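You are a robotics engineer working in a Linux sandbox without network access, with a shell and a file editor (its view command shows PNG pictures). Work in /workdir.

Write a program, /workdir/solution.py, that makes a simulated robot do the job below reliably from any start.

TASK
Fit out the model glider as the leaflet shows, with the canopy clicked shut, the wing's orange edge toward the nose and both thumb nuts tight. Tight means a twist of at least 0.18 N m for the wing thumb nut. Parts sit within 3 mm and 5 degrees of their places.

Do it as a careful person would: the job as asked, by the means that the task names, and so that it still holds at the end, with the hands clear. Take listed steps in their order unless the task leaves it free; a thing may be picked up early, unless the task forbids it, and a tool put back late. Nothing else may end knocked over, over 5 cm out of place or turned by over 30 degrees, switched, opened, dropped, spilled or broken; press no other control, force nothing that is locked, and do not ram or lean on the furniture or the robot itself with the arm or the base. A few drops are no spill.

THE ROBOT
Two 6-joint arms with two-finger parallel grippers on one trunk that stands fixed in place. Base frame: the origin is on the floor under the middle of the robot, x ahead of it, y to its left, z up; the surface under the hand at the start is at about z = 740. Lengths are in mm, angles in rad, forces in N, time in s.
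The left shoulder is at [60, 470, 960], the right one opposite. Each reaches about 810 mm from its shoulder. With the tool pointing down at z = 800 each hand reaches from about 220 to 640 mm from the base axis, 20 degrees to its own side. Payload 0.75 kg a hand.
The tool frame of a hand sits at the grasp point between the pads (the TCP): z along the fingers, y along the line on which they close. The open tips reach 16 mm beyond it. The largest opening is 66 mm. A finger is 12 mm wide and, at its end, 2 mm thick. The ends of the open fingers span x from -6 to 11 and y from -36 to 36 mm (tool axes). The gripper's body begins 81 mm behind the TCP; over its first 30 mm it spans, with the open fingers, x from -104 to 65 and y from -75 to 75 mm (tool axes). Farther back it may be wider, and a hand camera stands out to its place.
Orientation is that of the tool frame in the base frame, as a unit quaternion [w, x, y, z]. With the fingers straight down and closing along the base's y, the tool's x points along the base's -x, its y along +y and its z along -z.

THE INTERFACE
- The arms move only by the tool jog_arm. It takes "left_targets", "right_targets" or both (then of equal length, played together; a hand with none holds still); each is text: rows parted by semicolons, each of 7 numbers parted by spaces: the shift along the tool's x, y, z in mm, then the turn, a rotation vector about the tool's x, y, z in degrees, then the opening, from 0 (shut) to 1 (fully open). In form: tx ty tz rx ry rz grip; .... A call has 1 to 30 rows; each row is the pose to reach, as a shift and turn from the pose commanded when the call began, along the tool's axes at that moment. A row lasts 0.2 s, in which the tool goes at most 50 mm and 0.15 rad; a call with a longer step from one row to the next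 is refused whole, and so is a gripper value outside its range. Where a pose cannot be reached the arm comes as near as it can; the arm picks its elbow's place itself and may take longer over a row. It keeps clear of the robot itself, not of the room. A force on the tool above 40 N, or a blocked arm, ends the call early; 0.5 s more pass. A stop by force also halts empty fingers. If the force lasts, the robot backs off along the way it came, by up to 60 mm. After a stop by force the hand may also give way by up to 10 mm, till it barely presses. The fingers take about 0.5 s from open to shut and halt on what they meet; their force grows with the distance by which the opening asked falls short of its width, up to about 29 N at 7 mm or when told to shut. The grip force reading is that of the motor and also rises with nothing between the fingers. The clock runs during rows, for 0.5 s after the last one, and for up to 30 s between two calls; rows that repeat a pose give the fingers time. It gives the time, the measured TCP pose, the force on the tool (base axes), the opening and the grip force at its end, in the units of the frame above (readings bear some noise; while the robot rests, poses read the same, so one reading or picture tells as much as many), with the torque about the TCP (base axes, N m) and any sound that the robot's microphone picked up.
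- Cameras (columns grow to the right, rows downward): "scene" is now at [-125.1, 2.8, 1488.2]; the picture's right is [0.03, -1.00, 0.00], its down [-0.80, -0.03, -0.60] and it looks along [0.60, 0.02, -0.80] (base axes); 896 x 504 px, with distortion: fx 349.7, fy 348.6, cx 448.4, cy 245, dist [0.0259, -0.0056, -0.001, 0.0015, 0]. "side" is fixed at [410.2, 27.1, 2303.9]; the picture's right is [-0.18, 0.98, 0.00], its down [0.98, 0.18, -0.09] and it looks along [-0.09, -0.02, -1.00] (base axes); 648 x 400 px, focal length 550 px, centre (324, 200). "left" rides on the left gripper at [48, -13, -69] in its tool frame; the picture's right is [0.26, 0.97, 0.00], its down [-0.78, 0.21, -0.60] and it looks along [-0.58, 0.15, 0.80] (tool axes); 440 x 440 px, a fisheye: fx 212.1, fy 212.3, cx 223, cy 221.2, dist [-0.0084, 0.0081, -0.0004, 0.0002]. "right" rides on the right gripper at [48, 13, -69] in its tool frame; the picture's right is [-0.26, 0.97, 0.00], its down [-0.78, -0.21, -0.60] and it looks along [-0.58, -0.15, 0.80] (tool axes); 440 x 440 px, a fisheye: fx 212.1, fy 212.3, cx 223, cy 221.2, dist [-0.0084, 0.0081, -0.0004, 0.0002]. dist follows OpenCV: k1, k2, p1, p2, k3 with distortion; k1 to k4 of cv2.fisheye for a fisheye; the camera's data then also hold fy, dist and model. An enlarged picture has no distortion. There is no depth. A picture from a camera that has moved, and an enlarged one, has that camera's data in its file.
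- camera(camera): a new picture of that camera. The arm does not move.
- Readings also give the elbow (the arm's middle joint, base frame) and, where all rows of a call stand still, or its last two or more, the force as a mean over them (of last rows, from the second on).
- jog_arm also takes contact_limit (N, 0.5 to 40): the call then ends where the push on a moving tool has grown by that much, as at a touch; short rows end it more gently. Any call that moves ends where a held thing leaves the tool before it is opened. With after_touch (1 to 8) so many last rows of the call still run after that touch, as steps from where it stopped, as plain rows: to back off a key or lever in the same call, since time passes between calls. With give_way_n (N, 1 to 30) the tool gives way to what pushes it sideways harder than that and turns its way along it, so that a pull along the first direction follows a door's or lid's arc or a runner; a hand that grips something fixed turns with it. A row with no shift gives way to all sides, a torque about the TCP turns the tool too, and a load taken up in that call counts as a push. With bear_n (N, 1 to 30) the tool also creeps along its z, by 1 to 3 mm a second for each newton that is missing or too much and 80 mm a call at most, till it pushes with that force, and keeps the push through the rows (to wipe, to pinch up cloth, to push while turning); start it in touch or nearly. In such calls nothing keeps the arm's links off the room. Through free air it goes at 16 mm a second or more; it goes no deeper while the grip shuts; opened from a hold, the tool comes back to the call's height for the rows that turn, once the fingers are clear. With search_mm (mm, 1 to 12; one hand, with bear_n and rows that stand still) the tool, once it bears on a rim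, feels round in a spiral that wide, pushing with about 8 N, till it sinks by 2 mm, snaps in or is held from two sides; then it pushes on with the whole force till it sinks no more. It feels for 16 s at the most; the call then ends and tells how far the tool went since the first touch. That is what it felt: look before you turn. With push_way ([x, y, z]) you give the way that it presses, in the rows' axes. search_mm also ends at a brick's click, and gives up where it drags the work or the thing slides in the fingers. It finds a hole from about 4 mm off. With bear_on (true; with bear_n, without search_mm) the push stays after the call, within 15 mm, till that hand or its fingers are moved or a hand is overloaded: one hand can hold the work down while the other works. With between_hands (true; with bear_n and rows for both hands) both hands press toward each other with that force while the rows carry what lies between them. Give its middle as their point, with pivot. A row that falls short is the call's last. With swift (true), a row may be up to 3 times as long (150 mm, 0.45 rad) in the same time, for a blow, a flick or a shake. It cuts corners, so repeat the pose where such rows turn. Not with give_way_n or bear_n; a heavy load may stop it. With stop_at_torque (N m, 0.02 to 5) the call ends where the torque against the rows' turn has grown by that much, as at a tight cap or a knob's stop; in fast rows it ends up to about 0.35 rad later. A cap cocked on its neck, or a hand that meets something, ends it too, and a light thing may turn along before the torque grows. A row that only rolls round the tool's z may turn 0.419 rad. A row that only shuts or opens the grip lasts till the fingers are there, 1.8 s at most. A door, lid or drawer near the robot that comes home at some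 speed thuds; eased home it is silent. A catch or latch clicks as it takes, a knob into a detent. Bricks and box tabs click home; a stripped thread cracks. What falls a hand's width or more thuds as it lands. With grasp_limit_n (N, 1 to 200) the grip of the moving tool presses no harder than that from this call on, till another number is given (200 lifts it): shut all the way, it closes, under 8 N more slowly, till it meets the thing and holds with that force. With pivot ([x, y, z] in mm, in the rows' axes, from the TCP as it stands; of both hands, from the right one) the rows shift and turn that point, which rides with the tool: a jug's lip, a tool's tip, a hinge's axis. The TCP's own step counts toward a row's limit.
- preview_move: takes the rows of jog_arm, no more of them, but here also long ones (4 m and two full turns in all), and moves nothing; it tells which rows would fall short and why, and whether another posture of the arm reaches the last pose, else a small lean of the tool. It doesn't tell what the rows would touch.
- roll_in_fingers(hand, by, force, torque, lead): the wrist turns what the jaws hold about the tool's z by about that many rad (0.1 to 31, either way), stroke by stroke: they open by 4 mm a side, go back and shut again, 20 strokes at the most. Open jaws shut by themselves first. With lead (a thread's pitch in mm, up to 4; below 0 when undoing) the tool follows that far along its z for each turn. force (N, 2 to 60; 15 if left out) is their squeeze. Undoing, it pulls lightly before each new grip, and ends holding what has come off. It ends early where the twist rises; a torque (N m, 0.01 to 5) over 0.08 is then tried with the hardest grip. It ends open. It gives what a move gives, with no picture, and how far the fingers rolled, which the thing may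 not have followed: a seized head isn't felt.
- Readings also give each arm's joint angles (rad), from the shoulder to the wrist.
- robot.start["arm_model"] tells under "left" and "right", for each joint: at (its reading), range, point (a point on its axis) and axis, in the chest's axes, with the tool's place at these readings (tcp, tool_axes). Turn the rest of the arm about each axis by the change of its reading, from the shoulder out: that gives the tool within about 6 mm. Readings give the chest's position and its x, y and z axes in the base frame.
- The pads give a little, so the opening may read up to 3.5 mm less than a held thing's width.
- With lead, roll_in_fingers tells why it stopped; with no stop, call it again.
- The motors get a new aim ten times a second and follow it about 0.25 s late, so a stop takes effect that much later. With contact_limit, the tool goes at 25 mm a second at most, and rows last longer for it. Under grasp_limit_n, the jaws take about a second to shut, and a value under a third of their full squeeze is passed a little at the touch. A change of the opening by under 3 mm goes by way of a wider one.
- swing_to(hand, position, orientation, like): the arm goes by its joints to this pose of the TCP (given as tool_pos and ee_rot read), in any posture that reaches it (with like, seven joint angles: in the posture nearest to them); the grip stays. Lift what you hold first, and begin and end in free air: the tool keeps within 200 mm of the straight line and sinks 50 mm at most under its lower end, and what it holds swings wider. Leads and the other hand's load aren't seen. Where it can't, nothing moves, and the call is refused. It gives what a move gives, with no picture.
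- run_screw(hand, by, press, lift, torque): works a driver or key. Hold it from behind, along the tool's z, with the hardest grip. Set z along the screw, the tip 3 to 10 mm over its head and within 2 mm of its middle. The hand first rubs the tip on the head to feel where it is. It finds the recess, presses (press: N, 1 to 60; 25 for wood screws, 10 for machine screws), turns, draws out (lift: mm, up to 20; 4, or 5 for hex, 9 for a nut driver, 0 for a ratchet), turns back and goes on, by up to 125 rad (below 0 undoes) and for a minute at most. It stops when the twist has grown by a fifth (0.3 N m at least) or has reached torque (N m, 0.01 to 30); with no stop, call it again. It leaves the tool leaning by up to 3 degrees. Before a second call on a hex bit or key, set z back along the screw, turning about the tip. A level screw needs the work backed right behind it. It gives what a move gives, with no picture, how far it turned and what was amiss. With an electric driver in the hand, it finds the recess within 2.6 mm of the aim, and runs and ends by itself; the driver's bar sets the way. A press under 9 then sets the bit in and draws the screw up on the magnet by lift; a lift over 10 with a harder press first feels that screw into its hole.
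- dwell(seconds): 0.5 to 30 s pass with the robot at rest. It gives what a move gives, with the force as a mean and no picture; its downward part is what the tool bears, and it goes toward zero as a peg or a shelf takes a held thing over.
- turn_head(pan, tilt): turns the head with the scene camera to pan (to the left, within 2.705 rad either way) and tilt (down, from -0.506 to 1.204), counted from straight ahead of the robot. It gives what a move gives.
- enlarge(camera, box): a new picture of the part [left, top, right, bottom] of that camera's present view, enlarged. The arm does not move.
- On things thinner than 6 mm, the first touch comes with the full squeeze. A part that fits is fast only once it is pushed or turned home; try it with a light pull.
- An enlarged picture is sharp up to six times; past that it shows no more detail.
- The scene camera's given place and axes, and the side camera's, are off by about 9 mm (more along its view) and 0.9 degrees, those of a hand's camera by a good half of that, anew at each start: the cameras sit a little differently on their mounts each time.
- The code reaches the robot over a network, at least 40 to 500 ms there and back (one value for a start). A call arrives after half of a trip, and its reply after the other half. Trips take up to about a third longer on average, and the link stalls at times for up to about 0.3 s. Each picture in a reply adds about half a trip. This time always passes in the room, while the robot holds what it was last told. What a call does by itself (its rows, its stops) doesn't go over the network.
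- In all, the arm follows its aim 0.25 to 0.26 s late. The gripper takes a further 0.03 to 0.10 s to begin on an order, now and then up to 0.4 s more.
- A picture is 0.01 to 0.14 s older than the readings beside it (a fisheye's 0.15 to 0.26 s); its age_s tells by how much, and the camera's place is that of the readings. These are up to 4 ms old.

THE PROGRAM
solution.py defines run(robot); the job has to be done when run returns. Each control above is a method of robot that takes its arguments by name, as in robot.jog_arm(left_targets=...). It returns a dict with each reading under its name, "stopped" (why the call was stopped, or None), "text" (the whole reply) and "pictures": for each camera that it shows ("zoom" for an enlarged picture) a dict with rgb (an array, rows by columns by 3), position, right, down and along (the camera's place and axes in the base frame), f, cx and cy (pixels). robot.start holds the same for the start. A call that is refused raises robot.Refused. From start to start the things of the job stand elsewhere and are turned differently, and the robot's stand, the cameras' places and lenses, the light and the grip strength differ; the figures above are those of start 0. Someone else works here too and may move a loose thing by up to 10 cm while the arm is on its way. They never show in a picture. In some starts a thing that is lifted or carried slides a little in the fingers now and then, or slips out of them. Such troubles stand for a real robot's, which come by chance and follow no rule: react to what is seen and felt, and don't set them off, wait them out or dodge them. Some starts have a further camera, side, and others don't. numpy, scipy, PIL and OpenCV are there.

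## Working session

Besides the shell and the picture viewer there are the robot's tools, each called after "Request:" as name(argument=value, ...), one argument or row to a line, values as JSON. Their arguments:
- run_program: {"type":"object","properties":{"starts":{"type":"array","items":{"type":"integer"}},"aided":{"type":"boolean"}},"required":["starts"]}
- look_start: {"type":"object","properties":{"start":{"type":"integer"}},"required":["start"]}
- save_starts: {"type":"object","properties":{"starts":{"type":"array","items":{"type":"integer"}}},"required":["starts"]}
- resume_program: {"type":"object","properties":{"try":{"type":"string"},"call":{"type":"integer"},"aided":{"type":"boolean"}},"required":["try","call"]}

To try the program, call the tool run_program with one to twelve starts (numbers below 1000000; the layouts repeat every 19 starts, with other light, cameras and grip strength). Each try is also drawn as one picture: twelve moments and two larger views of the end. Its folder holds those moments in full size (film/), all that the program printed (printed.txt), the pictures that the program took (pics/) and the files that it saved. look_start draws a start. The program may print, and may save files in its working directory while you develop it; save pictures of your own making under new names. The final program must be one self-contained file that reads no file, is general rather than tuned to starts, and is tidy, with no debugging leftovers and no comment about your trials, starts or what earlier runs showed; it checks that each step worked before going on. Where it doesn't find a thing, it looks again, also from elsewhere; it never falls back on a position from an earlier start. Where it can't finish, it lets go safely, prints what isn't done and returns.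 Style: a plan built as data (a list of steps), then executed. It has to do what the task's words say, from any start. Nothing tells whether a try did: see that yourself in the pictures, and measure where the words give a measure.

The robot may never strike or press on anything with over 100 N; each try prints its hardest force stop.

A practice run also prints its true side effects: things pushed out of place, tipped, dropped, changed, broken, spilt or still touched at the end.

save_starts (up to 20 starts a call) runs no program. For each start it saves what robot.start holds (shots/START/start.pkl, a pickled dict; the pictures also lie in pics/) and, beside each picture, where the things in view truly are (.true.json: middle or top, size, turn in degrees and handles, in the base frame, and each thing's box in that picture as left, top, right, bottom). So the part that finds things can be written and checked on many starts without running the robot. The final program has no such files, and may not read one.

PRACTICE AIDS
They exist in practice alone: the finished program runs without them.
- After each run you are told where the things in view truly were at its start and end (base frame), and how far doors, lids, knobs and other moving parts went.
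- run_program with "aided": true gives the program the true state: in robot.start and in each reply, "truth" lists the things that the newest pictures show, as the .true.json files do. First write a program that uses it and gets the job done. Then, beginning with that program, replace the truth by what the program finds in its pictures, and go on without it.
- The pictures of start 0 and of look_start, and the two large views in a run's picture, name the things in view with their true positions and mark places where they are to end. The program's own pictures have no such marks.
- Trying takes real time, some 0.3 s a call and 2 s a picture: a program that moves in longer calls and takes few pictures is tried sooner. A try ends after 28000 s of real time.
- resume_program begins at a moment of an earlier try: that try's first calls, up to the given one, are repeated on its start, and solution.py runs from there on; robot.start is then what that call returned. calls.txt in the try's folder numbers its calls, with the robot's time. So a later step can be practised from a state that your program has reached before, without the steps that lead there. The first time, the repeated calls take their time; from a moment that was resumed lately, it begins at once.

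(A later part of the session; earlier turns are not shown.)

```bash
cd /workdir; cat src/e_parts.py src/f_world.py src/h_routes.py
```

```text
# ---------------------------------------------------------------- parts and the ways to hold them

def spins(count):
    return np.array([turn(Z, 2 * np.pi * k / count) for k in range(count)])


def half_turns(centre):
    return np.array([np.eye(4)] + [shift(centre) @ turn(axis, np.pi) @ shift(-np.array(centre)) for axis in (X, Y, Z)])


Grasp = namedtuple("Grasp", "hand width cost")


def fan(point, across, width, cost=0.0, tips=(0, 0, 0)):
    """Grasps that close along one line of a part, with the fingers coming from every side.

    The fingertips are off the point by tips, in the hand's axes.
    """
    first = np.cross(across, Z if abs(across[2]) < 0.5 else X)
    ways = [rotation(across * angle) @ first for angle in np.arange(0, 360, 7.5) * DEG]
    return [Grasp(pose(np.c_[np.cross(y, z), y, z], point) @ shift(tips), width, cost) for z in ways for y in (across, -across)]


class Kind:
    """A kind of part: its looks, its symmetries, the sides it can rest on and the ways to grasp it.

    The rests are directions in the part that may point up, each with the cost of setting it down so.
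    The mix-ups are turns after which the part looks nearly the same.
    """

    def __init__(self, shape, paint, symmetries, rests, grasps, mix_ups=()):
        self.shape, self.paint, self.symmetries, self.rests = shape, paint, symmetries, rests
        self.round = len(symmetries) > 12
        self.centre = (shape.corners.min(0) + shape.corners.max(0)) / 2
        self.mix_ups = [shift(self.centre) @ T @ shift(-self.centre) for T in mix_ups]
        self.skin = shape.along_edges(np.arange(len(shape.edge_solid)), 0.0)
        self.skin = self.skin[np.unique((self.skin / 5).round(), axis=0, return_index=True)[1]]
        kept, seen = [], set()
        for grasp in grasps:
            if key(grasp.hand) not in seen and shape.depth_inside(apply(grasp.hand, BODY_SKIN), 5) <= 0:
                kept.append(grasp)
                seen.update(key(T) for T in symmetries @ grasp.hand)
        self.grasps = kept

    def yaws(self, up, step):
        """The headings that differ for the part when it rests with a direction up."""
        return np.arange(0, 6.28 / (self.symmetries[:, :3, :3] @ up @ up > 0.99).sum(), step)

    def resting(self, up, yaw, x, y, floor):
        """The pose in which the part rests on a floor with its middle over a point."""
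        T = turn(Z, yaw) @ pose(swing_onto(up, Z)) @ shift(-self.centre)
        return shift(x, y, floor - apply(T, self.shape.corners)[:, 2].min()) @ T

    def nearest(self, T, to):
        """Of the poses that look like T, the one that is turned least from another pose."""
        if self.round:
            return pose(swing_onto(to[:3, 2], T[:3, 2]) @ to[:3, :3], T[:3, 3])
        alike = T @ self.symmetries
        return alike[np.einsum("nij,ij->n", alike[:, :3, :3], to[:3, :3]).argmax()]


def key(T):
    return tuple((T[:3].ravel() + 1e-4).round(2))


def block_kind(paint, length):
    centre = (0, 0, 12)
    grasps = [g for across, width in ((X, 26), (Y, length), (Z, 24)) for g in fan(centre, across, width, tips=(0, 0, -1))]
    quarters = [turn(axis, 90 * DEG) for axis in (X, Y, Z)] + [turn(unit(X + Y + Z), angle * DEG) for angle in (120, 240)]
    mix_ups = {24: quarters[1:3], 28: quarters, 40: quarters[1:2]}[length]
    return Kind(block(paint, length), paint, half_turns(centre), [(Z, 0), (X, 0), (Y, 0)], grasps, mix_ups)


ONE = np.eye(4)[None]
KINDS = {
    "ballast": block_kind("gold", 24),
    "battery": block_kind("blue", 40),
    "logger": block_kind("green", 28),
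    "canopy": Kind(CANOPY, "black", spins(2), [(Z, 0), (X, 1), (-Z, 1)],
                   fan((0, 0, 15), X, 40) + fan((0, 18, 15), X, 40, 0.3) + fan((0, 0, 16), Z, 32, 0.5),
                   [turn(Y, angle * DEG) for angle in (90, 180, 270)]),
    "nose": Kind(NOSE, "orange", spins(24), [(Z, 0), (X, 3)], fan((0, 0, 13), X, 32, tips=(0, 0, 2))),
    "tailplane": Kind(TAILPLANE, "white", half_turns((0, 0, 4)), [(Z, 0)],
                      fan((0, 0, 4), Y, 46, tips=(0, 0, 1.5)) + fan((20, 0, 4), Y, 46, 0.4, tips=(0, 0, 1.5))),
    "fin": Kind(FIN, "orange", ONE, [(Z, 1), (X, 0), (-X, 0)],
                fan((0, 0, 6), X, 13) + fan((0, -8, 40), X, 6.5, 1.5) + fan((0, 0, 7), Y, 46, 1)),
    "wing": Kind(WING, "orange", ONE, [(Z, 0), (-Z, 9)],
                 [g for x in (0, -20, 20, -40, 40) for g in fan((x, 0, 4.5), Y, 56, (x / 35) ** 2, tips=(0, 0, 1.5))]),
    # A nut is held near the wrist's roll axis, which runs beside the middle of the fingertips.
    "nut": Kind(NUT, "red", spins(24), [(Z, 0), (-Z, 0), (X, 1.5)], fan((0, 0, 9.5), X, 25.5, tips=(2, 0, 4)), [turn(X, np.pi)]),
    "sensor": Kind(SENSOR, "steel", spins(6), [(Z, 1.5), (Y, 0)], fan((0, 0, 14), Y, 17, tips=(0, 0, 1))),
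}


# Where the kit's holders keep a part. These are the first places to look at.
HOLDERS = {"wing": shift(-100, 0, 10) @ turn(Z, 90 * DEG), "tailplane": shift(40, -270, 10),
           "fin": shift(75, -370, 0), "nose": shift(90, 322, 34) @ turn(X, -90 * DEG)}


class Part(Body):
    """One part of the kit. Its pose is None as long as it hasn't been found."""

    def __init__(self, name, T=None):
        self.name, self.kind = name, KINDS[name]
        super().__init__(self.kind.shape, T)
        self.views = []
        self.seat = None
        self.holder = HOLDERS.get(name)
        self.last_seen = np.array([0, -330 if name in ("nut", "sensor") else 330, 0.0]) if self.holder is None else self.holder[:3, 3]

    def middle(self):
        return apply(self.T, self.kind.centre)

    def lose(self, near):
        self.T, self.seat, self.views, self.last_seen = None, None, [], near * (1, 1, 0)


# A seat is a part's pose on the fuselage. The part slides home along its own z, over the depth, and is
# let go when it has the rest to go. The spot is where fingertips can press it home, in the part's frame.
Seat = namedtuple("Seat", "name T depth rest spot", defaults=(0, None))


# ---------------------------------------------------------------- clearance

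class Relief:
    """The height of everything that a hand must stay above, as maps over the kit frame."""
    CELL = 2.0
    CORNER = np.array([-560, -800])
    SIZE = np.array([500, 800])
    GROWTH = (1, 2, 6)

    def __init__(self, bodies, base):
        x, y = np.meshgrid(*[c + self.CELL * (np.arange(n) + 0.5) for c, n in zip(self.CORNER, self.SIZE)], indexing="ij")
        height = np.full(x.shape, -BOARD_THICKNESS, np.float32)
        # The leaflet and other people's things stand behind the board.
        behind = x - BOARD_HALF[0] - 85
        height[behind > 0] = np.minimum(60 + 1.5 * behind[behind > 0], 270)
        # Higher benches with tall things on them flank the table.
        for region, top in (((y < -545) | (y > 745), 112), ((y < -635) | (y < -562) & (np.abs(x + 140) < 45), 285)):
            height[region] = np.maximum(height[region], top)
        ahead, left = np.moveaxis(apply(inverse(base), np.stack([x, y, 0 * x], -1))[..., :2], -1, 0)
        from_shoulder = np.hypot(ahead - SHOULDER["left"][0], np.abs(left) - SHOULDER["left"][1])
        for region, top in ((ahead < 172, 835), (from_shoulder < 105, 850), (from_shoulder < 80, 1010)):
            height[region] = np.maximum(height[region], top + base[2, 3])
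        for body in bodies:
            for solid in body.shape.solids:
                self.raise_by(height, x, y, solid, body.T)
        self.exact = height
        self.maps = [cv2.dilate(height, cv2.getStructuringElement(cv2.MORPH_ELLIPSE, (2 * n + 1,) * 2)) for n in self.GROWTH]

    def cells(self, points):
        cells = np.clip(((points[..., :2] - self.CORNER) / self.CELL).astype(int), 0, self.SIZE - 1)
        return cells[..., 0], cells[..., 1]

    def raise_by(self, height, x, y, solid, T):
        rows, columns = self.cells(apply(T, solid.corners))
        patch = slice(rows.min(), rows.max() + 1), slice(columns.min(), columns.max() + 1)
        planes = solid.planes @ inverse(T)
        rise = np.where(np.abs(planes[:, 2]) < 1e-4, 1e-4, planes[:, 2])
        level = -(x[patch][..., None] * planes[:, 0] + y[patch][..., None] * planes[:, 1] + planes[:, 3]) / rise
        top, bottom = level[..., rise > 0].min(-1), level[..., rise < 0].max(-1)
        height[patch] = np.where(top >= bottom, np.maximum(height[patch], top), height[patch])

    def above(self, poses, points, growth):
        """For each pose, how high the lowest of the points is over the relief."""
        moved = points.astype(np.float32) @ np.swapaxes(poses[:, :3, :3], 1, 2).astype(np.float32) + poses[:, None, :3, 3].astype(np.float32)
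        return (moved[..., 2] - self.maps[growth][self.cells(moved)]).min(1)

    def clearance(self, poses, gap):
        """Room under a hand whose fingers move between the given openings, beyond what it needs."""
        def both(points):
            return np.vstack([(points + (0, g / 2, 0)) * (1, side, 1) for g in np.ravel(gap) for side in (-1, 1)])
        return np.minimum.reduce([self.above(poses, both(FINGER_SKIN), 0),
                                  self.above(poses, both(SHANK_SKIN), 1) - 1,
                                  self.above(poses, BODY_SKIN, 2) - 4])
# ---------------------------------------------------------------- keeping track of the work

class World:
    """Where the board, the fuselage, the parts and the hands are believed to be."""
    FUSELAGE_FLOOR = spread((0.6, 0.6, 0.03), (0.03, 0.03, 0.25))

    def __init__(self, robot):
        self.robot = robot
        self.hands = {side: Hand(robot, side) for side in ("left", "right")}
        self.table, self.board = Body(TABLE, np.eye(4)), Body(BOARD, np.eye(4))
        self.fuselage = Body(FUSELAGE, shift(10, 0, 0))
        self.fuselage_doubt = np.linalg.inv(spread((8, 8, 0.03), (0.03, 0.03, 3)))
        self.parts = [Part(name) for name in KINDS for _ in range(2 if name in ("nut", "sensor") else 1)]
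        self.base = None

    def other(self, hand):
        return self.hands["left" if hand.side == "right" else "right"]

    def held(self):
        return [hand.holding for hand in self.hands.values() if hand.holding]

    def glider(self):
        return [self.fuselage] + [part for part in self.parts if part.seat]

    def seat_pose(self, seat, out=0.0):
        return self.fuselage.T @ seat.T @ shift(0, 0, out)

    def standing(self, *but):
        """All bodies at rest whose places are known."""
        away = self.held() + list(but)
        return [self.board, self.fuselage] + [p for p in self.parts if p.T is not None and p not in away]

    def relief(self, *but):
        return Relief(self.standing(*but), self.base)

    def disturb(self, shift_mm=1.5, turn_deg=1.0):
        """Notes that the glider has been touched and may have slid."""
        self.fuselage_doubt = self.fuselage_doubt + np.linalg.inv(spread((shift_mm, shift_mm, 1e-3), (1e-3, 1e-3, turn_deg)))

    def scenery(self, view, *more):
        """The bodies in a view; the fingers in it only hide things."""
        return [self.table] + self.standing(*more) + view.masks + list(more)

    def support(self, body, view):
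        return Edges(view, body, self.scenery(view, *([body] if isinstance(body, Part) else []))).support()

    def find_board(self, picture):
        """Finds the board in a picture of the scene camera and sets up the kit frame. Tells whether it did."""
        view, top, cell = View(picture), TABLE_HEIGHT + BOARD_THICKNESS, 5
        colour = view.rgb.astype(np.float32) + 12
        yellow = np.clip((colour[..., 1] - colour[..., 2]) / colour.sum(2), 0, 0.15)
        grid = np.mgrid[-450:451:cell, -800:801:cell].transpose(1, 2, 0)
        pattern = np.pad(np.ones(2 * BOARD_HALF // cell, np.float32), 6)
        found = []
        for yaw in np.arange(-45, 46, 2.5) * DEG:
            frame = shift(450, 0, top) @ turn(Z, yaw)
            pixels = view.project(apply(frame, np.c_[grid.reshape(-1, 2), np.zeros(grid.size // 2)]))
            match = cv2.matchTemplate(view.read(yellow, pixels.reshape(grid.shape)), pattern, cv2.TM_CCOEFF_NORMED)
            corner = np.unravel_index(match.argmax(), match.shape)
            found.append((match.max(), frame @ shift(*(grid[corner] + (np.array(pattern.shape) - 1) * cell / 2), 0)))
        view.T = inverse(max(found, key=lambda f: f[0])[1]) @ view.given
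        fit([(view, [self.board, self.fuselage], self.scenery(view))], [unknown([view], spread((25, 25, 10), (1, 1, 2)))], (10, 6, 4, 3))
        if self.support(self.board, view) < 0.3:
            return False
        # The board lies level on the table, whatever the error of the camera's mount.
        seen = view.given @ inverse(view.T)
        eye = view.given[:3, 3]
        place = eye + (seen[:3, 3] - eye) * (top - eye[2]) / (seen[2, 3] - eye[2])
        self.base = inverse(pose(turn(Z, rotvec(seen)[2]), place))
        for side, hand in self.hands.items():
            hand.calibration = Calibration(side, self.base, inverse(TIP) @ hand.given_mount)
        return True

    @staticmethod
    def find_fingers(hand, views):
        """Finds where the camera truly sits on a hand, from the outline of the open fingers."""
        fingers = Body(finger_pair(hand.gap, FINGER), np.eye(4))
        bodies = [fingers, Body(finger_pair(hand.gap, *KNUCKLE), np.eye(4), mask=True), Body(BACKDROP, np.eye(4))]
        given = inverse(TIP) @ hand.given_mount
        for view in views:
            view.T = given
        fit([(view, [fingers], bodies) for view in views], [unknown(views, spread((4, 4, 8), 0.4, given))], (35, 20, 8, 3))
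        hand.calibration.mount = views[0].T
        return max(Edges(view, fingers, bodies).support() for view in views) > 0.6

    def snap(self, hand):
        """Takes a picture with a hand's camera."""
        view = View(self.robot.camera(camera=hand.side)["pictures"][hand.side])
        hand.read_pose = view.given @ inverse(hand.given_mount)
        hand.joints = backward(hand.side, hand.read_pose)
        return view

    def zoom(self, hand, view, point, span=85.0):
        """An enlarged picture of the surroundings of a point in the hand's present view."""
        half = np.clip(view.focal[0] * np.arctan(span / np.linalg.norm(point - view.T[:3, 3])), 37, 115)
        middle = np.clip(view.project(point)[0], half, view.size - half)
        box = [int(v) for v in np.r_[middle - half, middle + half]]
        close = View(self.robot.enlarge(camera=hand.side, box=box)["pictures"]["zoom"])
        close.T, close.masks = view.T @ inverse(view.given) @ close.given, view.masks
        return close

    def look(self, hand, view=None):
        """Learns from a picture where the hand, the glider and the part in the fingers are."""
        view, calibration = view or self.snap(hand), hand.calibration
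        view.T = calibration.camera(hand.joints)
        view.masks = [Body(finger_pair(hand.gap, FINGER, *KNUCKLE), hand.pose(), mask=True)]
        if hand.holding:
            self.fit_hold(hand, view)
            view.masks.append(Body(hand.holding.shape, hand.held_pose(), mask=True))
        covariance = self.fit_view(view, calibration.doubt(hand.joints))
        calibration.learn(hand.joints, view.T, covariance)
        if hand.holding:
            hand.holding.T = hand.held_pose()
        return view

    def fit_view(self, view, doubt):
        """Fits the camera and the glider to a picture. Returns the covariance of the camera's pose."""
        glider = self.glider()
        unknowns = [unknown([view] + view.masks, np.linalg.inv(doubt)), unknown(glider, np.linalg.inv(self.fuselage_doubt))]
        near = max(view.T[2, 3] - 50, 90)
        blur = view.focal[0] * np.sqrt(np.trace(doubt[:3, :3] + self.fuselage_doubt[:3, :3]) / near ** 2 + np.trace(doubt[3:, 3:]))
        reaches = (45, 25, 12, 5, 3) if blur > 12 else (22, 8, 3) if blur > 5 else (12, 5, 3)
        seen = fit([(view, [self.board] + glider, self.scenery(view))], unknowns, reaches)
        covariance = np.linalg.inv(seen + block_diag(*[u.information for u in unknowns]))
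        self.fuselage_doubt = np.diag(np.maximum(np.diag(covariance[6:, 6:]), 1 / np.diag(self.FUSELAGE_FLOOR)))
        return covariance[:6, :6]

    def fit_hold(self, hand, view):
        """Measures how the held part sits between the fingers, allowing that it has slid."""
        part, T, results = hand.holding, hand.pose(), []
        for information, reaches, handicap in ((spread((1.2, 0.6, 1.2), (0.8, 1.2, 0.6), T), (10, 5, 3), 0),
                                               (spread((5, 1, 5), (3, 10, 3), T), (35, 16, 6, 3), 0.07)):
            part.T = T @ hand.hold
            fit([(view, [part], self.scenery(view, part))], [unknown([Body(None, T), part], information)], reaches)
            results.append((self.support(part, view) - handicap, inverse(T) @ part.T))
        hand.hold_support, hand.hold = max(results, key=lambda r: r[0])

    def fit_part(self, part, views, information, reaches, tries=16):
        """Fits a part that stands still to pictures. Returns how well the last of them bears it out."""
        sights = [(view, [part], self.scenery(view, part)) for view in views]
        fit(sights, [unknown([Body(None, shift(part.middle())), part], information)], reaches, tries)
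        return self.support(part, views[-1])
# ---------------------------------------------------------------- choosing grasps and paths

PARK = np.array([0.0, -0.25, 1.85, 0.0, 1.5, 0.0])
HOVER = 40.0
ATTITUDES = np.array([turn(Z, yaw) @ turn(Y, np.pi + lean) for yaw in np.arange(0, 360, 15) * DEG for lean in np.arange(-45, 46, 7.5) * DEG])

Route = namedtuple("Route", "cost hand grasp pick staging")


def strain(hand, poses):
    """What it costs to work at each hand pose; infinite where the hand can't get there from above."""
    joints = hand.calibration.joints(poses)
    room = np.minimum(joint_room(joints), joint_room(hand.calibration.joints(raised(poses, HOVER))) + 0.06)
    tilt = np.arccos(np.clip(-poses[:, 2, 2], -1, 1))
    camera_height = poses[:, 2, :3] @ unit(hand.calibration.mount[:3, 3])
    cost = ((tilt / (50 * DEG)) ** 2 + 1.5 * np.clip((1.1 - joints[:, 2]) / 0.6, 0, None) ** 2
            + np.clip(1 - room / 0.25, 0, None) ** 2 + 2 * np.clip(0.7 - camera_height, 0, None) + 8 * poses[:, 2, 1] ** 2)
    return np.where(room > 0.02, cost, np.inf)


def working_cost(hand, poses, gaps, relief, lean=27 * DEG):
    """As strain, but also counting how near the hand comes to other things."""
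    cost = np.full(len(poses), np.inf)
    open_ones = np.flatnonzero((poses[:, 2, 2] < -0.3) & (np.abs(poses[:, 2, 1]) < np.sin(lean)))
    cost[open_ones] = strain(hand, poses[open_ones])
    open_ones = np.flatnonzero(np.isfinite(cost))
    for batch in np.array_split(open_ones, len(open_ones) // 2000 + 1):
        room = relief.clearance(poses[batch], gaps)
        cost[batch] += np.where(room > 0.5, np.clip(1 - room / 6, 0, None), np.inf)
    return cost


def grasp_costs(hand, kind, poses, relief, spare, lean=27 * DEG):
    """Costs of holding a part at each pose, by grasp and symmetry, and the hand's poses for them."""
    hands = poses[:, None, None] @ (kind.symmetries @ np.array([g.hand for g in kind.grasps])[:, None])
    widths = np.array([g.width for g in kind.grasps])
    cost = np.zeros(hands.shape[:3])
    for width in np.unique(widths):
        some = hands[:, widths == width]
        gaps = width, min(width + spare, FULL_GAP)
        cost[:, widths == width] = working_cost(hand, some.reshape(-1, 4, 4), gaps, relief, lean).reshape(some.shape[:3])
    return cost + np.array([g.cost for g in kind.grasps])[:, None] / 2, hands


def staging_poses(kind, relief):
    """Poses in which a part can be set down on free spots of the board, and the cost of each."""
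    spots = np.mgrid[-110:111:20, -400:401:20].reshape(2, -1).T.astype(float)
    radius = np.linalg.norm(kind.skin - kind.centre, axis=1).max()
    ring = lathe([(0, r) for r in np.linspace(0, radius + 22, 6)], sides=24)
    spots = spots[relief.above(np.array([shift(x, y, 0) for x, y in spots]), ring, 1) > -0.5]
    spots = spots[(np.abs(spots) < BOARD_HALF - min(radius, 20) - 5).all(1)]
    chosen = list(spots[np.argsort(np.linalg.norm(spots - (-110, 0), axis=1))[:1]])
    while 0 < len(chosen) < 12:
        apart = np.linalg.norm(spots[:, None] - chosen, axis=2).min(1)
        chosen.append(spots[(apart / (200 + np.linalg.norm(spots - (-110, 0), axis=1))).argmax()])
    options = [(kind.resting(up, yaw, x, y, 0.0), cost) for x, y in chosen for up, cost in kind.rests
               for yaw in ([0] if kind.round and abs(up[2]) == 1 else np.arange(0, 360, 22.5) * DEG)]
    return np.array([T for T, _ in options]).reshape(-1, 4, 4), np.array([cost for _, cost in options])


def can_finish(kind, holds):
    """Whether a part can be fitted when it is held so. A nut has to be turned about the hand's own axis."""
    return (holds[..., 2, 2] < -np.cos(6 * DEG)) | (kind is not KINDS["nut"])


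def plan_route(world, part, goals):
    """The first move of the cheapest way to one of the goals, setting the part down on the way if need be."""
    relief, kind, hands = world.relief(part), part.kind, list(world.hands.values())
    picks, poses = zip(*(grasp_costs(hand, kind, part.T[None], relief, 10) for hand in hands))
    picks = np.array(picks)[:, 0]
    direct = np.array([grasp_costs(hand, kind, goals, relief, 6)[0].min((0, 2)) for hand in hands])
    direct[:, ~can_finish(kind, np.array([g.hand for g in kind.grasps]))] = np.inf
    onward, stages = direct, None
    if (picks.min(2) + direct).min() > 5:
        stages, extra = staging_poses(kind, relief)
        there = np.array([grasp_costs(hand, kind, stages, relief, 14, 5 * DEG)[0].min(2) for hand in hands])
        for _ in range(3):
            via = there + (3 + extra + (there + onward[:, None]).min((0, 2)))[:, None]
            onward = np.minimum(direct, via.min(1, initial=np.inf))
    total = picks + onward[..., None]
    h, g, s = np.unravel_index(total.argmin(), total.shape)
    if not np.isfinite(total[h, g, s]):
        return None
    staging = None if direct[h, g] <= onward[h, g] else stages[via[h, :, g].argmin()]
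    return Route(total[h, g, s], hands[h], kind.grasps[g], poses[h][0, g, s], staging)


def plan_place(hand, goals, relief):
    """Of the poses that look like one of the goals, the best for the part as it is held, or None."""
    options = (goals[:, None] @ hand.holding.kind.symmetries).reshape(-1, 4, 4)
    cost = working_cost(hand, options @ inverse(hand.hold), (hand.gap, min(hand.gap + 5, FULL_GAP)), relief)
    if not np.isfinite(cost).any():
        return None
    return options[(cost - 0.1 * np.einsum("nij,ij->n", options[:, :3, :3], hand.held_pose()[:3, :3])).argmin()]


def travel(world, hand, target, relief=None, **options):
    """Takes a hand up, across clear of everything, and down to the target."""
    relief, start, calibration = relief or world.relief(), hand.pose(), hand.calibration
    gaps = hand.gap, options.get("opening", hand.gap)
    for rise in range(0, 250, 20):
        height = max(start[2, 3], target[2, 3]) + rise
        ends = [raised(T, height - T[2, 3]) for T in (start, target)]
        first, last = (np.clip(calibration.joints(T), JOINT_LOW - 0.1, JOINT_HIGH + 0.05) for T in ends)
        across = np.linspace(first, last, 4 + int(np.abs(last - first).max() / 0.05))
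        poses = calibration.hand(across)
        room = relief.clearance(poses, gaps).min()
        if hand.holding:
            room = min(room, relief.above(poses @ hand.hold, hand.holding.kind.skin, 2).min())
        if room > 18:
            break
    legs = [hand.line(start, poses[0]), across, hand.line(poses[-1], target)]
    moving = [leg for leg, before in zip(legs, (hand.joints, first, last)) if np.abs(leg[-1] - before).max() > 0.004]
    if hand.follow(*(moving or legs[-1:]), step=32 if hand.holding else 45, **options):
        raise Trouble(f"the {hand.side} hand was stopped on its way")


def park(world, hand):
    if np.abs(hand.joints - PARK).max() > 0.15:
        travel(world, hand, hand.calibration.hand(PARK))


def make_way_for(world, hand):
    for other in world.hands.values():
        if other is not hand:
            park(world, other)
```

```bash
cd /workdir; cat src/i_finding.py src/j_skills.py
```

```text
# ---------------------------------------------------------------- finding the parts

SPOTS = np.array([(x, y, 0.0) for x in (-80, 90) for y in (-410, -260, -90, 90, 260, 410)])
FLOORS = np.array([0, -BOARD_THICKNESS, 10])
LEVEL = spread((5, 5, 0.3), (0.3, 0.3, 8))
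LOOSE = spread((4, 4, 4), (10, 10, 10))
SURE = 0.55


def floor_under(point):
    return 0.0 if (np.abs(point[:2]) < BOARD_HALF).all() else -BOARD_THICKNESS


def aim_camera(world, point, distance=160.0, hand=None, unlike=()):
    """Brings a hand's camera over a point, from elsewhere than the given places. Returns the hand."""
    poses = shift(point) @ ATTITUDES @ shift(-35, 0, -distance)
    relief, options = world.relief(), []
    for candidate in [hand] if hand else [h for h in world.hands.values() if not h.holding]:
        eyes = (poses @ candidate.calibration.mount)[:, :3, 3]
        cost = working_cost(candidate, poses, FULL_GAP, relief) + 0.3 * np.abs(candidate.calibration.joints(poses) - candidate.joints).max(1)
        for place in unlike:
            cost += 3 * np.clip(1 - np.linalg.norm(eyes - place, axis=1) / (0.7 * distance + 40), 0, None)
        options.append((cost.min() + np.linalg.norm(point - apply(world.base, SHOULDER[candidate.side])) / 150, candidate, poses[cost.argmin()]))
    cost, hand, target = min(options, key=lambda o: o[0])
    if not np.isfinite(cost):
        raise Trouble("no hand can get a view of that place")
    make_way_for(world, hand)
    travel(world, hand, target, opening=FULL_GAP, rest=1)
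    return hand


class Standouts:
    """A map of how a view differs from the bare board and table."""
    CELL = 3.0

    def __init__(self, world, view):
        foot = view.at_height(view.centre, 0.0)[0] * 0.4 + view.T[:3, 3] * 0.6
        grid = np.mgrid[-330:331:self.CELL, -330:331:self.CELL].transpose(1, 2, 0) + foot[:2]
        self.points = np.c_[grid.reshape(-1, 2), np.full(grid.size // 2, 6.0)]
        self.view, self.size = view, grid.shape[:2]
        self.signal = view.read(view.signal, view.project(self.points).reshape(grid.shape))
        self.open = (view.faces(self.points, 6) & (apply(inverse(world.base), self.points)[:, 0] > 176)
                     & (np.abs(self.points[:, :2]) < BOARD_HALF + 170).all(1))
        hits = self.hits([world.table] + world.standing() + view.masks)
        self.bare, self.floor = np.zeros(self.size, np.float32), np.zeros_like(self.signal)
        for number in (0, 1):
            surface = cv2.erode(np.float32((hits[0] == number) & (hits[1] == 0)), np.ones((3, 3)))
            weight = surface
            for _ in range(4):
                mean = cv2.GaussianBlur(self.signal * weight[..., None], (0, 0), 12) / (cv2.GaussianBlur(weight, (0, 0), 12)[..., None] + 1e-6)
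                weight = surface / (1 + ((self.signal - mean) ** 2).sum(2) / 15 ** 2) ** 2
            self.bare += surface
            self.floor += mean * surface[..., None]

    def hits(self, bodies):
        """For each cell, the body and the solid that the view shows there."""
        eye = self.view.T[:3, 3]
        hits, numbers = cast(eye, unit(self.points[self.open] - eye), bodies), np.full((2, len(self.points)), -1)
        numbers[:, self.open] = hits.body, hits.solid
        return numbers.reshape(2, *self.size)

    def explain(self, part):
        self.bare *= 1 - cv2.dilate(np.float32(self.hits([part])[0] == 0), np.ones((5, 5)))

    def places(self, kind, count):
        """The places that stand out most in the way that a kind of part would."""
        weights = np.array([0.5, 1, 1], np.float32)
        change = (self.signal - self.floor) * weights
        merit = np.linalg.norm(change, axis=2)
        if kind.paint not in ("gold", "steel"):
            along = (change * unit((CHANNELS @ COLOURS[kind.paint] - self.floor) * weights)).sum(2)
            merit = np.clip(3 * along - 2 * merit, 0, None)
        radius = min(np.ptp(kind.shape.corners, axis=0).mean() / 2, 25)
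        merit = cv2.GaussianBlur(np.float32(np.minimum(merit, 70) * self.bare), (0, 0), 0.6 * radius / self.CELL).ravel()
        places = []
        while len(places) < count and merit.max() > 7:
            places.append(self.points[merit.argmax()])
            merit[np.linalg.norm(self.points - places[-1], axis=1) < 1.5 * radius + 8] = 0
        return places


def has_paint(world, part, view):
    """Whether the picture has the part's colour where the part is believed to be."""
    eye, bodies = view.T[:3, 3], world.scenery(view, part)
    points = apply(part.T, part.kind.centre + np.concatenate([s * (part.kind.skin - part.kind.centre) for s in (0.3, 0.55, 0.8)]))
    points = points[view.faces(points)]
    hits = cast(eye, unit(points - eye), bodies)
    materials = np.array([solid.material for solid in part.shape.solids])
    own = (hits.body == len(bodies) - 1) & (materials[hits.solid % len(materials)] == part.kind.paint)
    if own.sum() < 3:
        return False
    light, *tint = view.read(view.signal, view.project(points[own])).mean(0)
    if part.kind.paint in ("black", "white", "steel"):
        return np.hypot(*tint) < 0.3 * light + 18 and dict(black=light < 130, white=light > 110, steel=light > 35)[part.kind.paint]
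    return np.hypot(*tint) > 14 and angle_between(np.array(tint), (CHANNELS @ COLOURS[part.kind.paint])[1:]) < 40 * DEG


def level_pose(part):
    """The nearest pose in which the part rests on a floor, and by how much it is turned from that."""
    kind = part.kind
    ups = np.array([S[:3, :3] @ up for S in kind.symmetries for up, _ in kind.rests]) @ part.T[:3, :3].T
    up = ups[ups[:, 2].argmax()]
    T = shift(part.middle()) @ pose(swing_onto(up, Z)) @ shift(-part.middle()) @ part.T
    bottom = apply(T, kind.shape.corners)[:, 2].min()
    floor = FLOORS[np.abs(FLOORS - bottom).argmin()] if len(part.views) > 1 else floor_under(part.middle())
    return raised(T, floor - bottom), angle_between(up, Z)


def refine(world, part, view, reaches=(16, 6, 3)):
    """Fits a loose part to a new picture and to the one before. Returns how well it matches."""
    part.views = part.views[-1:] + [view]
    support = world.fit_part(part, part.views, LOOSE, reaches)
    loose, (level, tilt) = part.T, level_pose(part)
    if tilt < 12 * DEG:
        part.T = level
        level_support = world.fit_part(part, part.views, LEVEL, (10, 5, 3))
        if level_support > support - 0.05:
            return level_support
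    part.T = loose
    return support


def recognise(world, part, view, place):
    """Tries a part in all the ways it can lie at a place in a view. Returns how well the best matches."""
    kind, floor, guesses = part.kind, floor_under(place), []
    for up, _ in kind.rests:
        for yaw in kind.yaws(up, 20 * DEG):
            height = apply(kind.resting(up, yaw, 0, 0, floor), kind.centre)[2]
            part.T = kind.resting(up, yaw, *view.at_height(view.project(place), height)[0, :2], floor)
            guesses.append((world.fit_part(part, [view], LEVEL, (18, 6), tries=3), part.T))
    results = []
    for _, part.T in sorted(guesses, key=lambda g: -g[0])[:5]:
        part.views = []
        results.append((refine(world, part, view) * has_paint(world, part, view), part.T))
    support, part.T = max(results, key=lambda r: r[0])
    return support


def check_holders(world, view):
    """Looks for parts in those of the kit's holders that a view shows."""
    for part in world.parts:
        if part.holder is not None and view.faces(apply(part.holder, part.kind.centre), 30)[0]:
            part.T, part.views, part.holder = part.holder, [view], None
            if world.fit_part(part, [view], LEVEL, (10, 5, 3)) * has_paint(world, part, view) < SURE:
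                part.lose(part.middle())


def search_view(world, hand, view, wanted):
    """Looks for lost parts in the hand's present view."""
    check_holders(world, view)
    wanted = [part for part in wanted if part.T is None and part.holder is None]
    standouts, closeups, tried = Standouts(world, view) if wanted else None, [], set()

    def closeup(place):
        for close in closeups:
            if close.faces(place, 110)[0]:
                return close
        closeups.append(world.zoom(hand, view, place))
        return closeups[-1]

    for part in sorted(wanted, key=lambda p: (p.kind.paint in ("gold", "steel"), -len(p.kind.skin))):
        for place in standouts.places(part.kind, 3):
            if (part.name, *place) not in tried:
                tried.add((part.name, *place))
                if recognise(world, part, view if part.name == "wing" else closeup(place), place) > SURE:
                    standouts.explain(part)
                    break
                part.T = None


def find_kit(world):
    """Finds the board, then each camera's place on its hand and each hand's place over the board."""
    robot = world.robot
    picture = robot.start["pictures"]["scene"]
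    glances = [(0, 0.95), (0.25, 1.1), (-0.25, 0.8), (0, 1.2)]
    while not world.find_board(picture):
        if not glances:
            raise Trouble("the kit's board isn't in sight")
        pan, tilt = glances.pop(0)
        robot.turn_head(pan=pan, tilt=tilt)
        picture = robot.camera(camera="scene")["pictures"]["scene"]
    for hand, side in zip(world.hands.values(), (1, -1)):
        shots = []
        for spot in ((0, side * 130, 0), (-40, side * 330, 0)):
            aim_camera(world, np.array(spot, float), 190, hand)
            shots.append((world.snap(hand), hand.joints))
        if not world.find_fingers(hand, [view for view, _ in shots]):
            raise Trouble(f"the {hand.side} hand's camera doesn't show its fingers")
        for view, joints in shots:
            hand.calibration.moved(np.abs(joints - hand.joints))
            hand.joints = joints
            check_holders(world, world.look(hand, view))


def find_parts(world, wanted=None):
    """Looks over the table till the wanted parts are found, going round a second time from elsewhere."""
    wanted = wanted or world.parts
    unvisited, eyes, here = [(0, spot) for spot in SPOTS] + [(1, spot) for spot in SPOTS], {}, None
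    while unvisited:
        lost = [part for part in wanted if part.T is None]
        if not lost:
            return
        here = lost[0].last_seen if here is None else here
        unvisited.sort(key=lambda u: 1000 * u[0] + min(np.linalg.norm(u[1] - p.last_seen) for p in lost) + 0.5 * np.linalg.norm(u[1] - here))
        here = unvisited.pop(0)[1]
        hand = aim_camera(world, here, unlike=eyes.get(tuple(here), ()))
        view = world.look(hand)
        eyes[tuple(here)] = [view.T[:3, 3]]
        search_view(world, hand, view, [part for part in world.parts if part.T is None])
    if any(part.T is None for part in wanted):
        raise Trouble("can't find the " + ", ".join(part.name for part in wanted if part.T is None))


def confirm(world, hand, part):
    """Measures a loose part from close by, and looks around for it if it isn't there any more."""
    view = world.look(hand)
    close = view if part.name == "wing" else world.zoom(hand, view, part.middle(), np.ptp(part.shape.corners) / 2 + 25)
    believed, views, results = part.T, part.views, []
    for mix_up in [np.eye(4)] + part.kind.mix_ups:
        part.T, part.views = believed @ mix_up, views
        results.append((refine(world, part, close) * has_paint(world, part, close), part.T))
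    support, part.T = max(results, key=lambda r: r[0])
    if support < SURE:
        part.lose(apply(believed, part.kind.centre))
        search_view(world, hand, view, [part])
    return support >= SURE
# ---------------------------------------------------------------- picking up and setting down

def check_hold(hand):
    """Notes it if the part has left the fingers."""
    if hand.holding and hand.gap < max(2.0, 0.5 * hand.held_gap):
        part, hand.holding = hand.holding, None
        part.lose(hand.pose()[:3, 3])
        raise Trouble(f"the {part.name} slipped out of the fingers")


def way_up(T):
    """The steepest direction in which fingers at a pose can leave a thing without brushing it."""
    return unit(Z - T[2, 1] * T[:3, 1])


def pick_up(world, part, route):
    """Takes a part into the hand. Tells whether it did; if not, the part is to be planned for anew."""
    hand, planned, width = route.hand, part.T, route.grasp.width
    make_way_for(world, hand)
    travel(world, hand, shift(HOVER * way_up(route.pick)) @ route.pick, opening=FULL_GAP, rest=1)
    if not confirm(world, hand, part):
        return False
    part.T = part.kind.nearest(part.T, planned)
    change = twist_between(planned, part.T)
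    target, relief = part.T @ inverse(planned) @ route.pick, world.relief(part)
    if np.linalg.norm(change[:3]) > 12 or np.linalg.norm(change[3:]) > (5 if not part.kind.round else 8) * DEG:
        return False
    openings = np.minimum(width + np.array([22, 16, 10]), FULL_GAP)
    opening = next((gap for gap in openings if relief.clearance(target[None], gap)[0] > 1), openings[-1])
    up = way_up(target)
    above = min(np.ptp(apply(part.T, part.shape.corners)[:, 2]) + 4, 28)
    if hand.go(shift(above * up) @ target, step=12, opening=opening, rest=1):
        raise Trouble(f"something is in the way above the {part.name}")
    hand.settle(shift(above * up) @ target, up, 1.2, 2)
    if hand.go(shift(2 * up) @ target, step=7, rest=1):
        raise Trouble(f"something is in the way beside the {part.name}")
    world.look(hand)
    hand.settle(target, up, 0.7, 3)
    hand.grip(0)
    if not width - 5 < hand.gap < width + 3:
        hand.grip(opening)
        hand.go(shift(HOVER * up) @ hand.pose(), step=12)
        return False
    T = hand.pose()
    hand.holding, hand.held_gap, part.seat, part.views = part, hand.gap, None, []
    # The fingers push the part to the middle between them.
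    hand.hold = inverse(T) @ part.T
    hand.hold[1, 3] -= (inverse(T) @ target)[1, 3]
    if part.name == "nose" and np.linalg.norm(part.T[:3, 3] - HOLDERS["nose"][:3, 3]) < 10:
        hand.go(shift(0, 30, 0) @ T, step=5, free=False)
    hand.go(raised(hand.pose(), 30), step=10)
    check_hold(hand)
    return True


def let_go(hand, spare=9):
    """Opens the fingers a little and draws them away."""
    part, hand.holding = hand.holding, None
    part.T = hand.pose() @ hand.hold
    hand.grip(hand.gap + spare + 2)
    hand.go(shift(45 * way_up(hand.pose())) @ hand.pose(), step=10)
    hand.grip(FULL_GAP)


def set_down(world, hand, wish=None):
    """Puts the held part down on the board, as wished if that can be done."""
    part, relief = hand.holding, world.relief()
    goal = None if wish is None else plan_place(hand, wish[None], relief)
    if goal is None:
        goal = plan_place(hand, staging_poses(part.kind, relief)[0], relief)
    if goal is None:
        raise Trouble(f"there is no way to put the {part.name} down")
    travel(world, hand, raised(goal, 25) @ inverse(hand.hold), rest=1)
    check_hold(hand)
    world.look(hand)
    hand.go(raised(goal, 4) @ inverse(hand.hold), step=7, rest=1)
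    hand.settle(raised(goal, 2) @ inverse(hand.hold), within=1.0, tries=2)
    hand.creep(raised(goal, -1) @ inverse(hand.hold), free=False)
    let_go(hand)
    part.T = goal


def fetch(world, seat):
    """Gets a part into a hand in such a way that it can go to its seat. Returns the hand."""
    for _ in range(12):
        goals = world.seat_pose(seat, seat.rest)[None]
        hand, staging = next((h for h in world.hands.values() if h.holding), None), None
        if not hand:
            loose = [part for part in world.parts if part.name == seat.name and not part.seat]
            find_parts(world, loose)
            routes = [(route, part) for part in loose for route in [plan_route(world, part, goals)] if route]
            if not routes:
                raise Trouble(f"no hand can bring the {seat.name} to its place")
            route, part = min(routes, key=lambda r: r[0].cost)
            if not pick_up(world, part, route):
                continue
            hand, staging = route.hand, route.staging
        part = hand.holding
        if (staging is None and part.name == seat.name and can_finish(part.kind, hand.hold)
                and plan_place(hand, goals, world.relief()) is not None):
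            return hand
        set_down(world, hand, staging)
    raise Trouble(f"can't get hold of the {seat.name}")


# ---------------------------------------------------------------- fitting

class Mating:
    """A held part on its way into a seat. Its progress is told by how far out of the seat it is."""

    def __init__(self, world, hand, seat):
        self.world, self.hand, self.seat, self.part = world, hand, seat, hand.holding
        goal = world.seat_pose(seat, seat.rest)
        self.alike = inverse(goal) @ plan_place(hand, goal[None], world.relief())

    def way(self):
        return self.world.seat_pose(self.seat)[:3, 2]

    def target(self, out):
        return self.world.seat_pose(self.seat, out) @ self.alike @ inverse(self.hand.hold)

    def offset(self):
        """Where the part is, in the axes of its seat."""
        return (inverse(self.world.seat_pose(self.seat)) @ self.hand.held_pose() @ inverse(self.alike))[:3, 3]

    def out(self):
        return self.offset()[2]

    def look(self):
        check_hold(self.hand)
        self.world.look(self.hand)
        if not can_finish(self.part.kind, self.hand.hold) or joint_room(self.hand.calibration.joints(self.target(self.seat.rest))) < -0.05:
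            raise Trouble(f"the {self.part.name} has slid in the fingers")

    def approach(self):
        off = self.seat.depth + 9
        travel(self.world, self.hand, raised(self.target(off), 12), rest=1)
        self.look()
        self.hand.go(self.target(off), step=7, rest=1)

    def line_up(self):
        """Corrects by sight while the part closes in on the mouth of its seat."""
        for gap in (5, 2.5, 2, 2):
            self.hand.settle(self.target(self.seat.depth + gap), self.way(), 0.45, 3)
            self.look()
            if gap < 3 and np.linalg.norm(self.hand.miss(self.target(self.seat.depth + gap), self.way())[0]) < 0.7:
                break

    def advance(self, to, step=3.0):
        """Moves the part on, as long as it follows. Tells whether it got there."""
        self.world.disturb(0.7, 0.4)
        start = self.out()
        for out in np.linspace(start, to, int(abs(start - to) / step) + 2)[1:]:
            self.hand.creep(self.target(out), self.way(), free=False)
            if self.out() > out + 2.5:
                return False
        return self.out() < to + 2

    def feel_for_mouth(self):
        way = self.hand.pose()[:3, :3].T @ -self.way()
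        self.hand.command([self.hand.aim], rest=2, bear_n=5, search_mm=4, push_way=way.round(4).tolist())
        self.world.disturb()

    def enter(self):
        """Brings the part through the mouth of its seat: by sight, and by feel if that fails."""
        for attempt in range(4):
            self.line_up()
            self.advance(self.seat.depth - 5)
            self.look()
            if self.out() > self.seat.depth - 3 and attempt % 2:
                self.feel_for_mouth()
                self.look()
            if self.out() < self.seat.depth - 3 and np.linalg.norm(self.offset()[:2]) < 3:
                return
            self.hand.go(shift((self.seat.depth + 7 - self.out()) * self.way()) @ self.hand.pose(), step=5, rest=1)
            self.look()
        raise Trouble(f"the {self.part.name} won't go into its place")

    def push_home(self, overrun):
        self.advance(self.seat.rest, 4.0)
        if not self.seat.rest:
            self.hand.push(-self.way(), overrun)
            self.hand.push(self.way(), 0.8 * overrun)

    def release(self):
        let_go(self.hand)
        self.part.T, self.part.seat = self.world.seat_pose(self.seat) @ self.alike, self.seat
        self.world.disturb()


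def measure_seating(world, hand, part):
    """Looks at a fitted part. Returns by how much it is off its seat: a twist in the seat's axes."""
    view = world.look(hand)
    home, seat, part.seat = part.T, part.seat, None
    close = view if part.name == "wing" else world.zoom(hand, view, part.middle(), np.ptp(part.shape.corners) / 2 + 25)
    axes, results = world.seat_pose(seat), []
    for out in np.linspace(0, seat.depth, 3):
        part.T = shift(out * axes[:3, 2]) @ home
        support = world.fit_part(part, [close], spread((0.6, 0.6, 4), (2, 2, 1), axes), (16, 6, 3))
        results.append((support, twist_between(home, part.T)))
    support, twist = max(results, key=lambda r: r[0])
    part.T, part.seat = home, seat
    return support, (twist.reshape(2, 3) @ axes[:3, :3]).ravel()


def put_fingertips(world, point, hands, relief):
    """Brings a hand's shut fingertips down to just above a point. Returns the hand."""
    poses = shift(point) @ ATTITUDES
    costs = np.array([working_cost(hand, raised(poses, 9), 0, relief) + 0.1 * np.abs(hand.calibration.joints(poses) - hand.joints).max(1)
                      for hand in hands])
    if not np.isfinite(costs.min()):
        raise Trouble("no hand can reach the place to press on")
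    number, attitude = np.unravel_index(costs.argmin(), costs.shape)
    hand, target = hands[number], poses[attitude]
    if not world.held():
        make_way_for(world, hand)
    travel(world, hand, raised(target, 30), relief, opening=0, rest=1)
    before = world.fuselage.T
    world.look(hand)
    target = world.fuselage.T @ inverse(before) @ target
    hand.go(raised(target, 5), step=7, rest=1)
    hand.settle(raised(target, 2), within=1.0, tries=2)
    return hand


def bear_down(hand, force):
    """Pushes straight down in small steps till the force is reached."""
    for _ in range(int(force / 2)):
        if hand.resistance(-Z) > force or hand.push(-Z, 3):
            break


def lift_off(hand):
    hand.relax()
    hand.go(raised(hand.pose(), 40), step=10)
    hand.grip(FULL_GAP)


def press_home(world, part, force):
    point = apply(world.seat_pose(part.seat), part.seat.spot)
    hand = put_fingertips(world, point, list(world.hands.values()), world.relief())
    bear_down(hand, force)
    lift_off(hand)
    world.disturb()
    return hand
```

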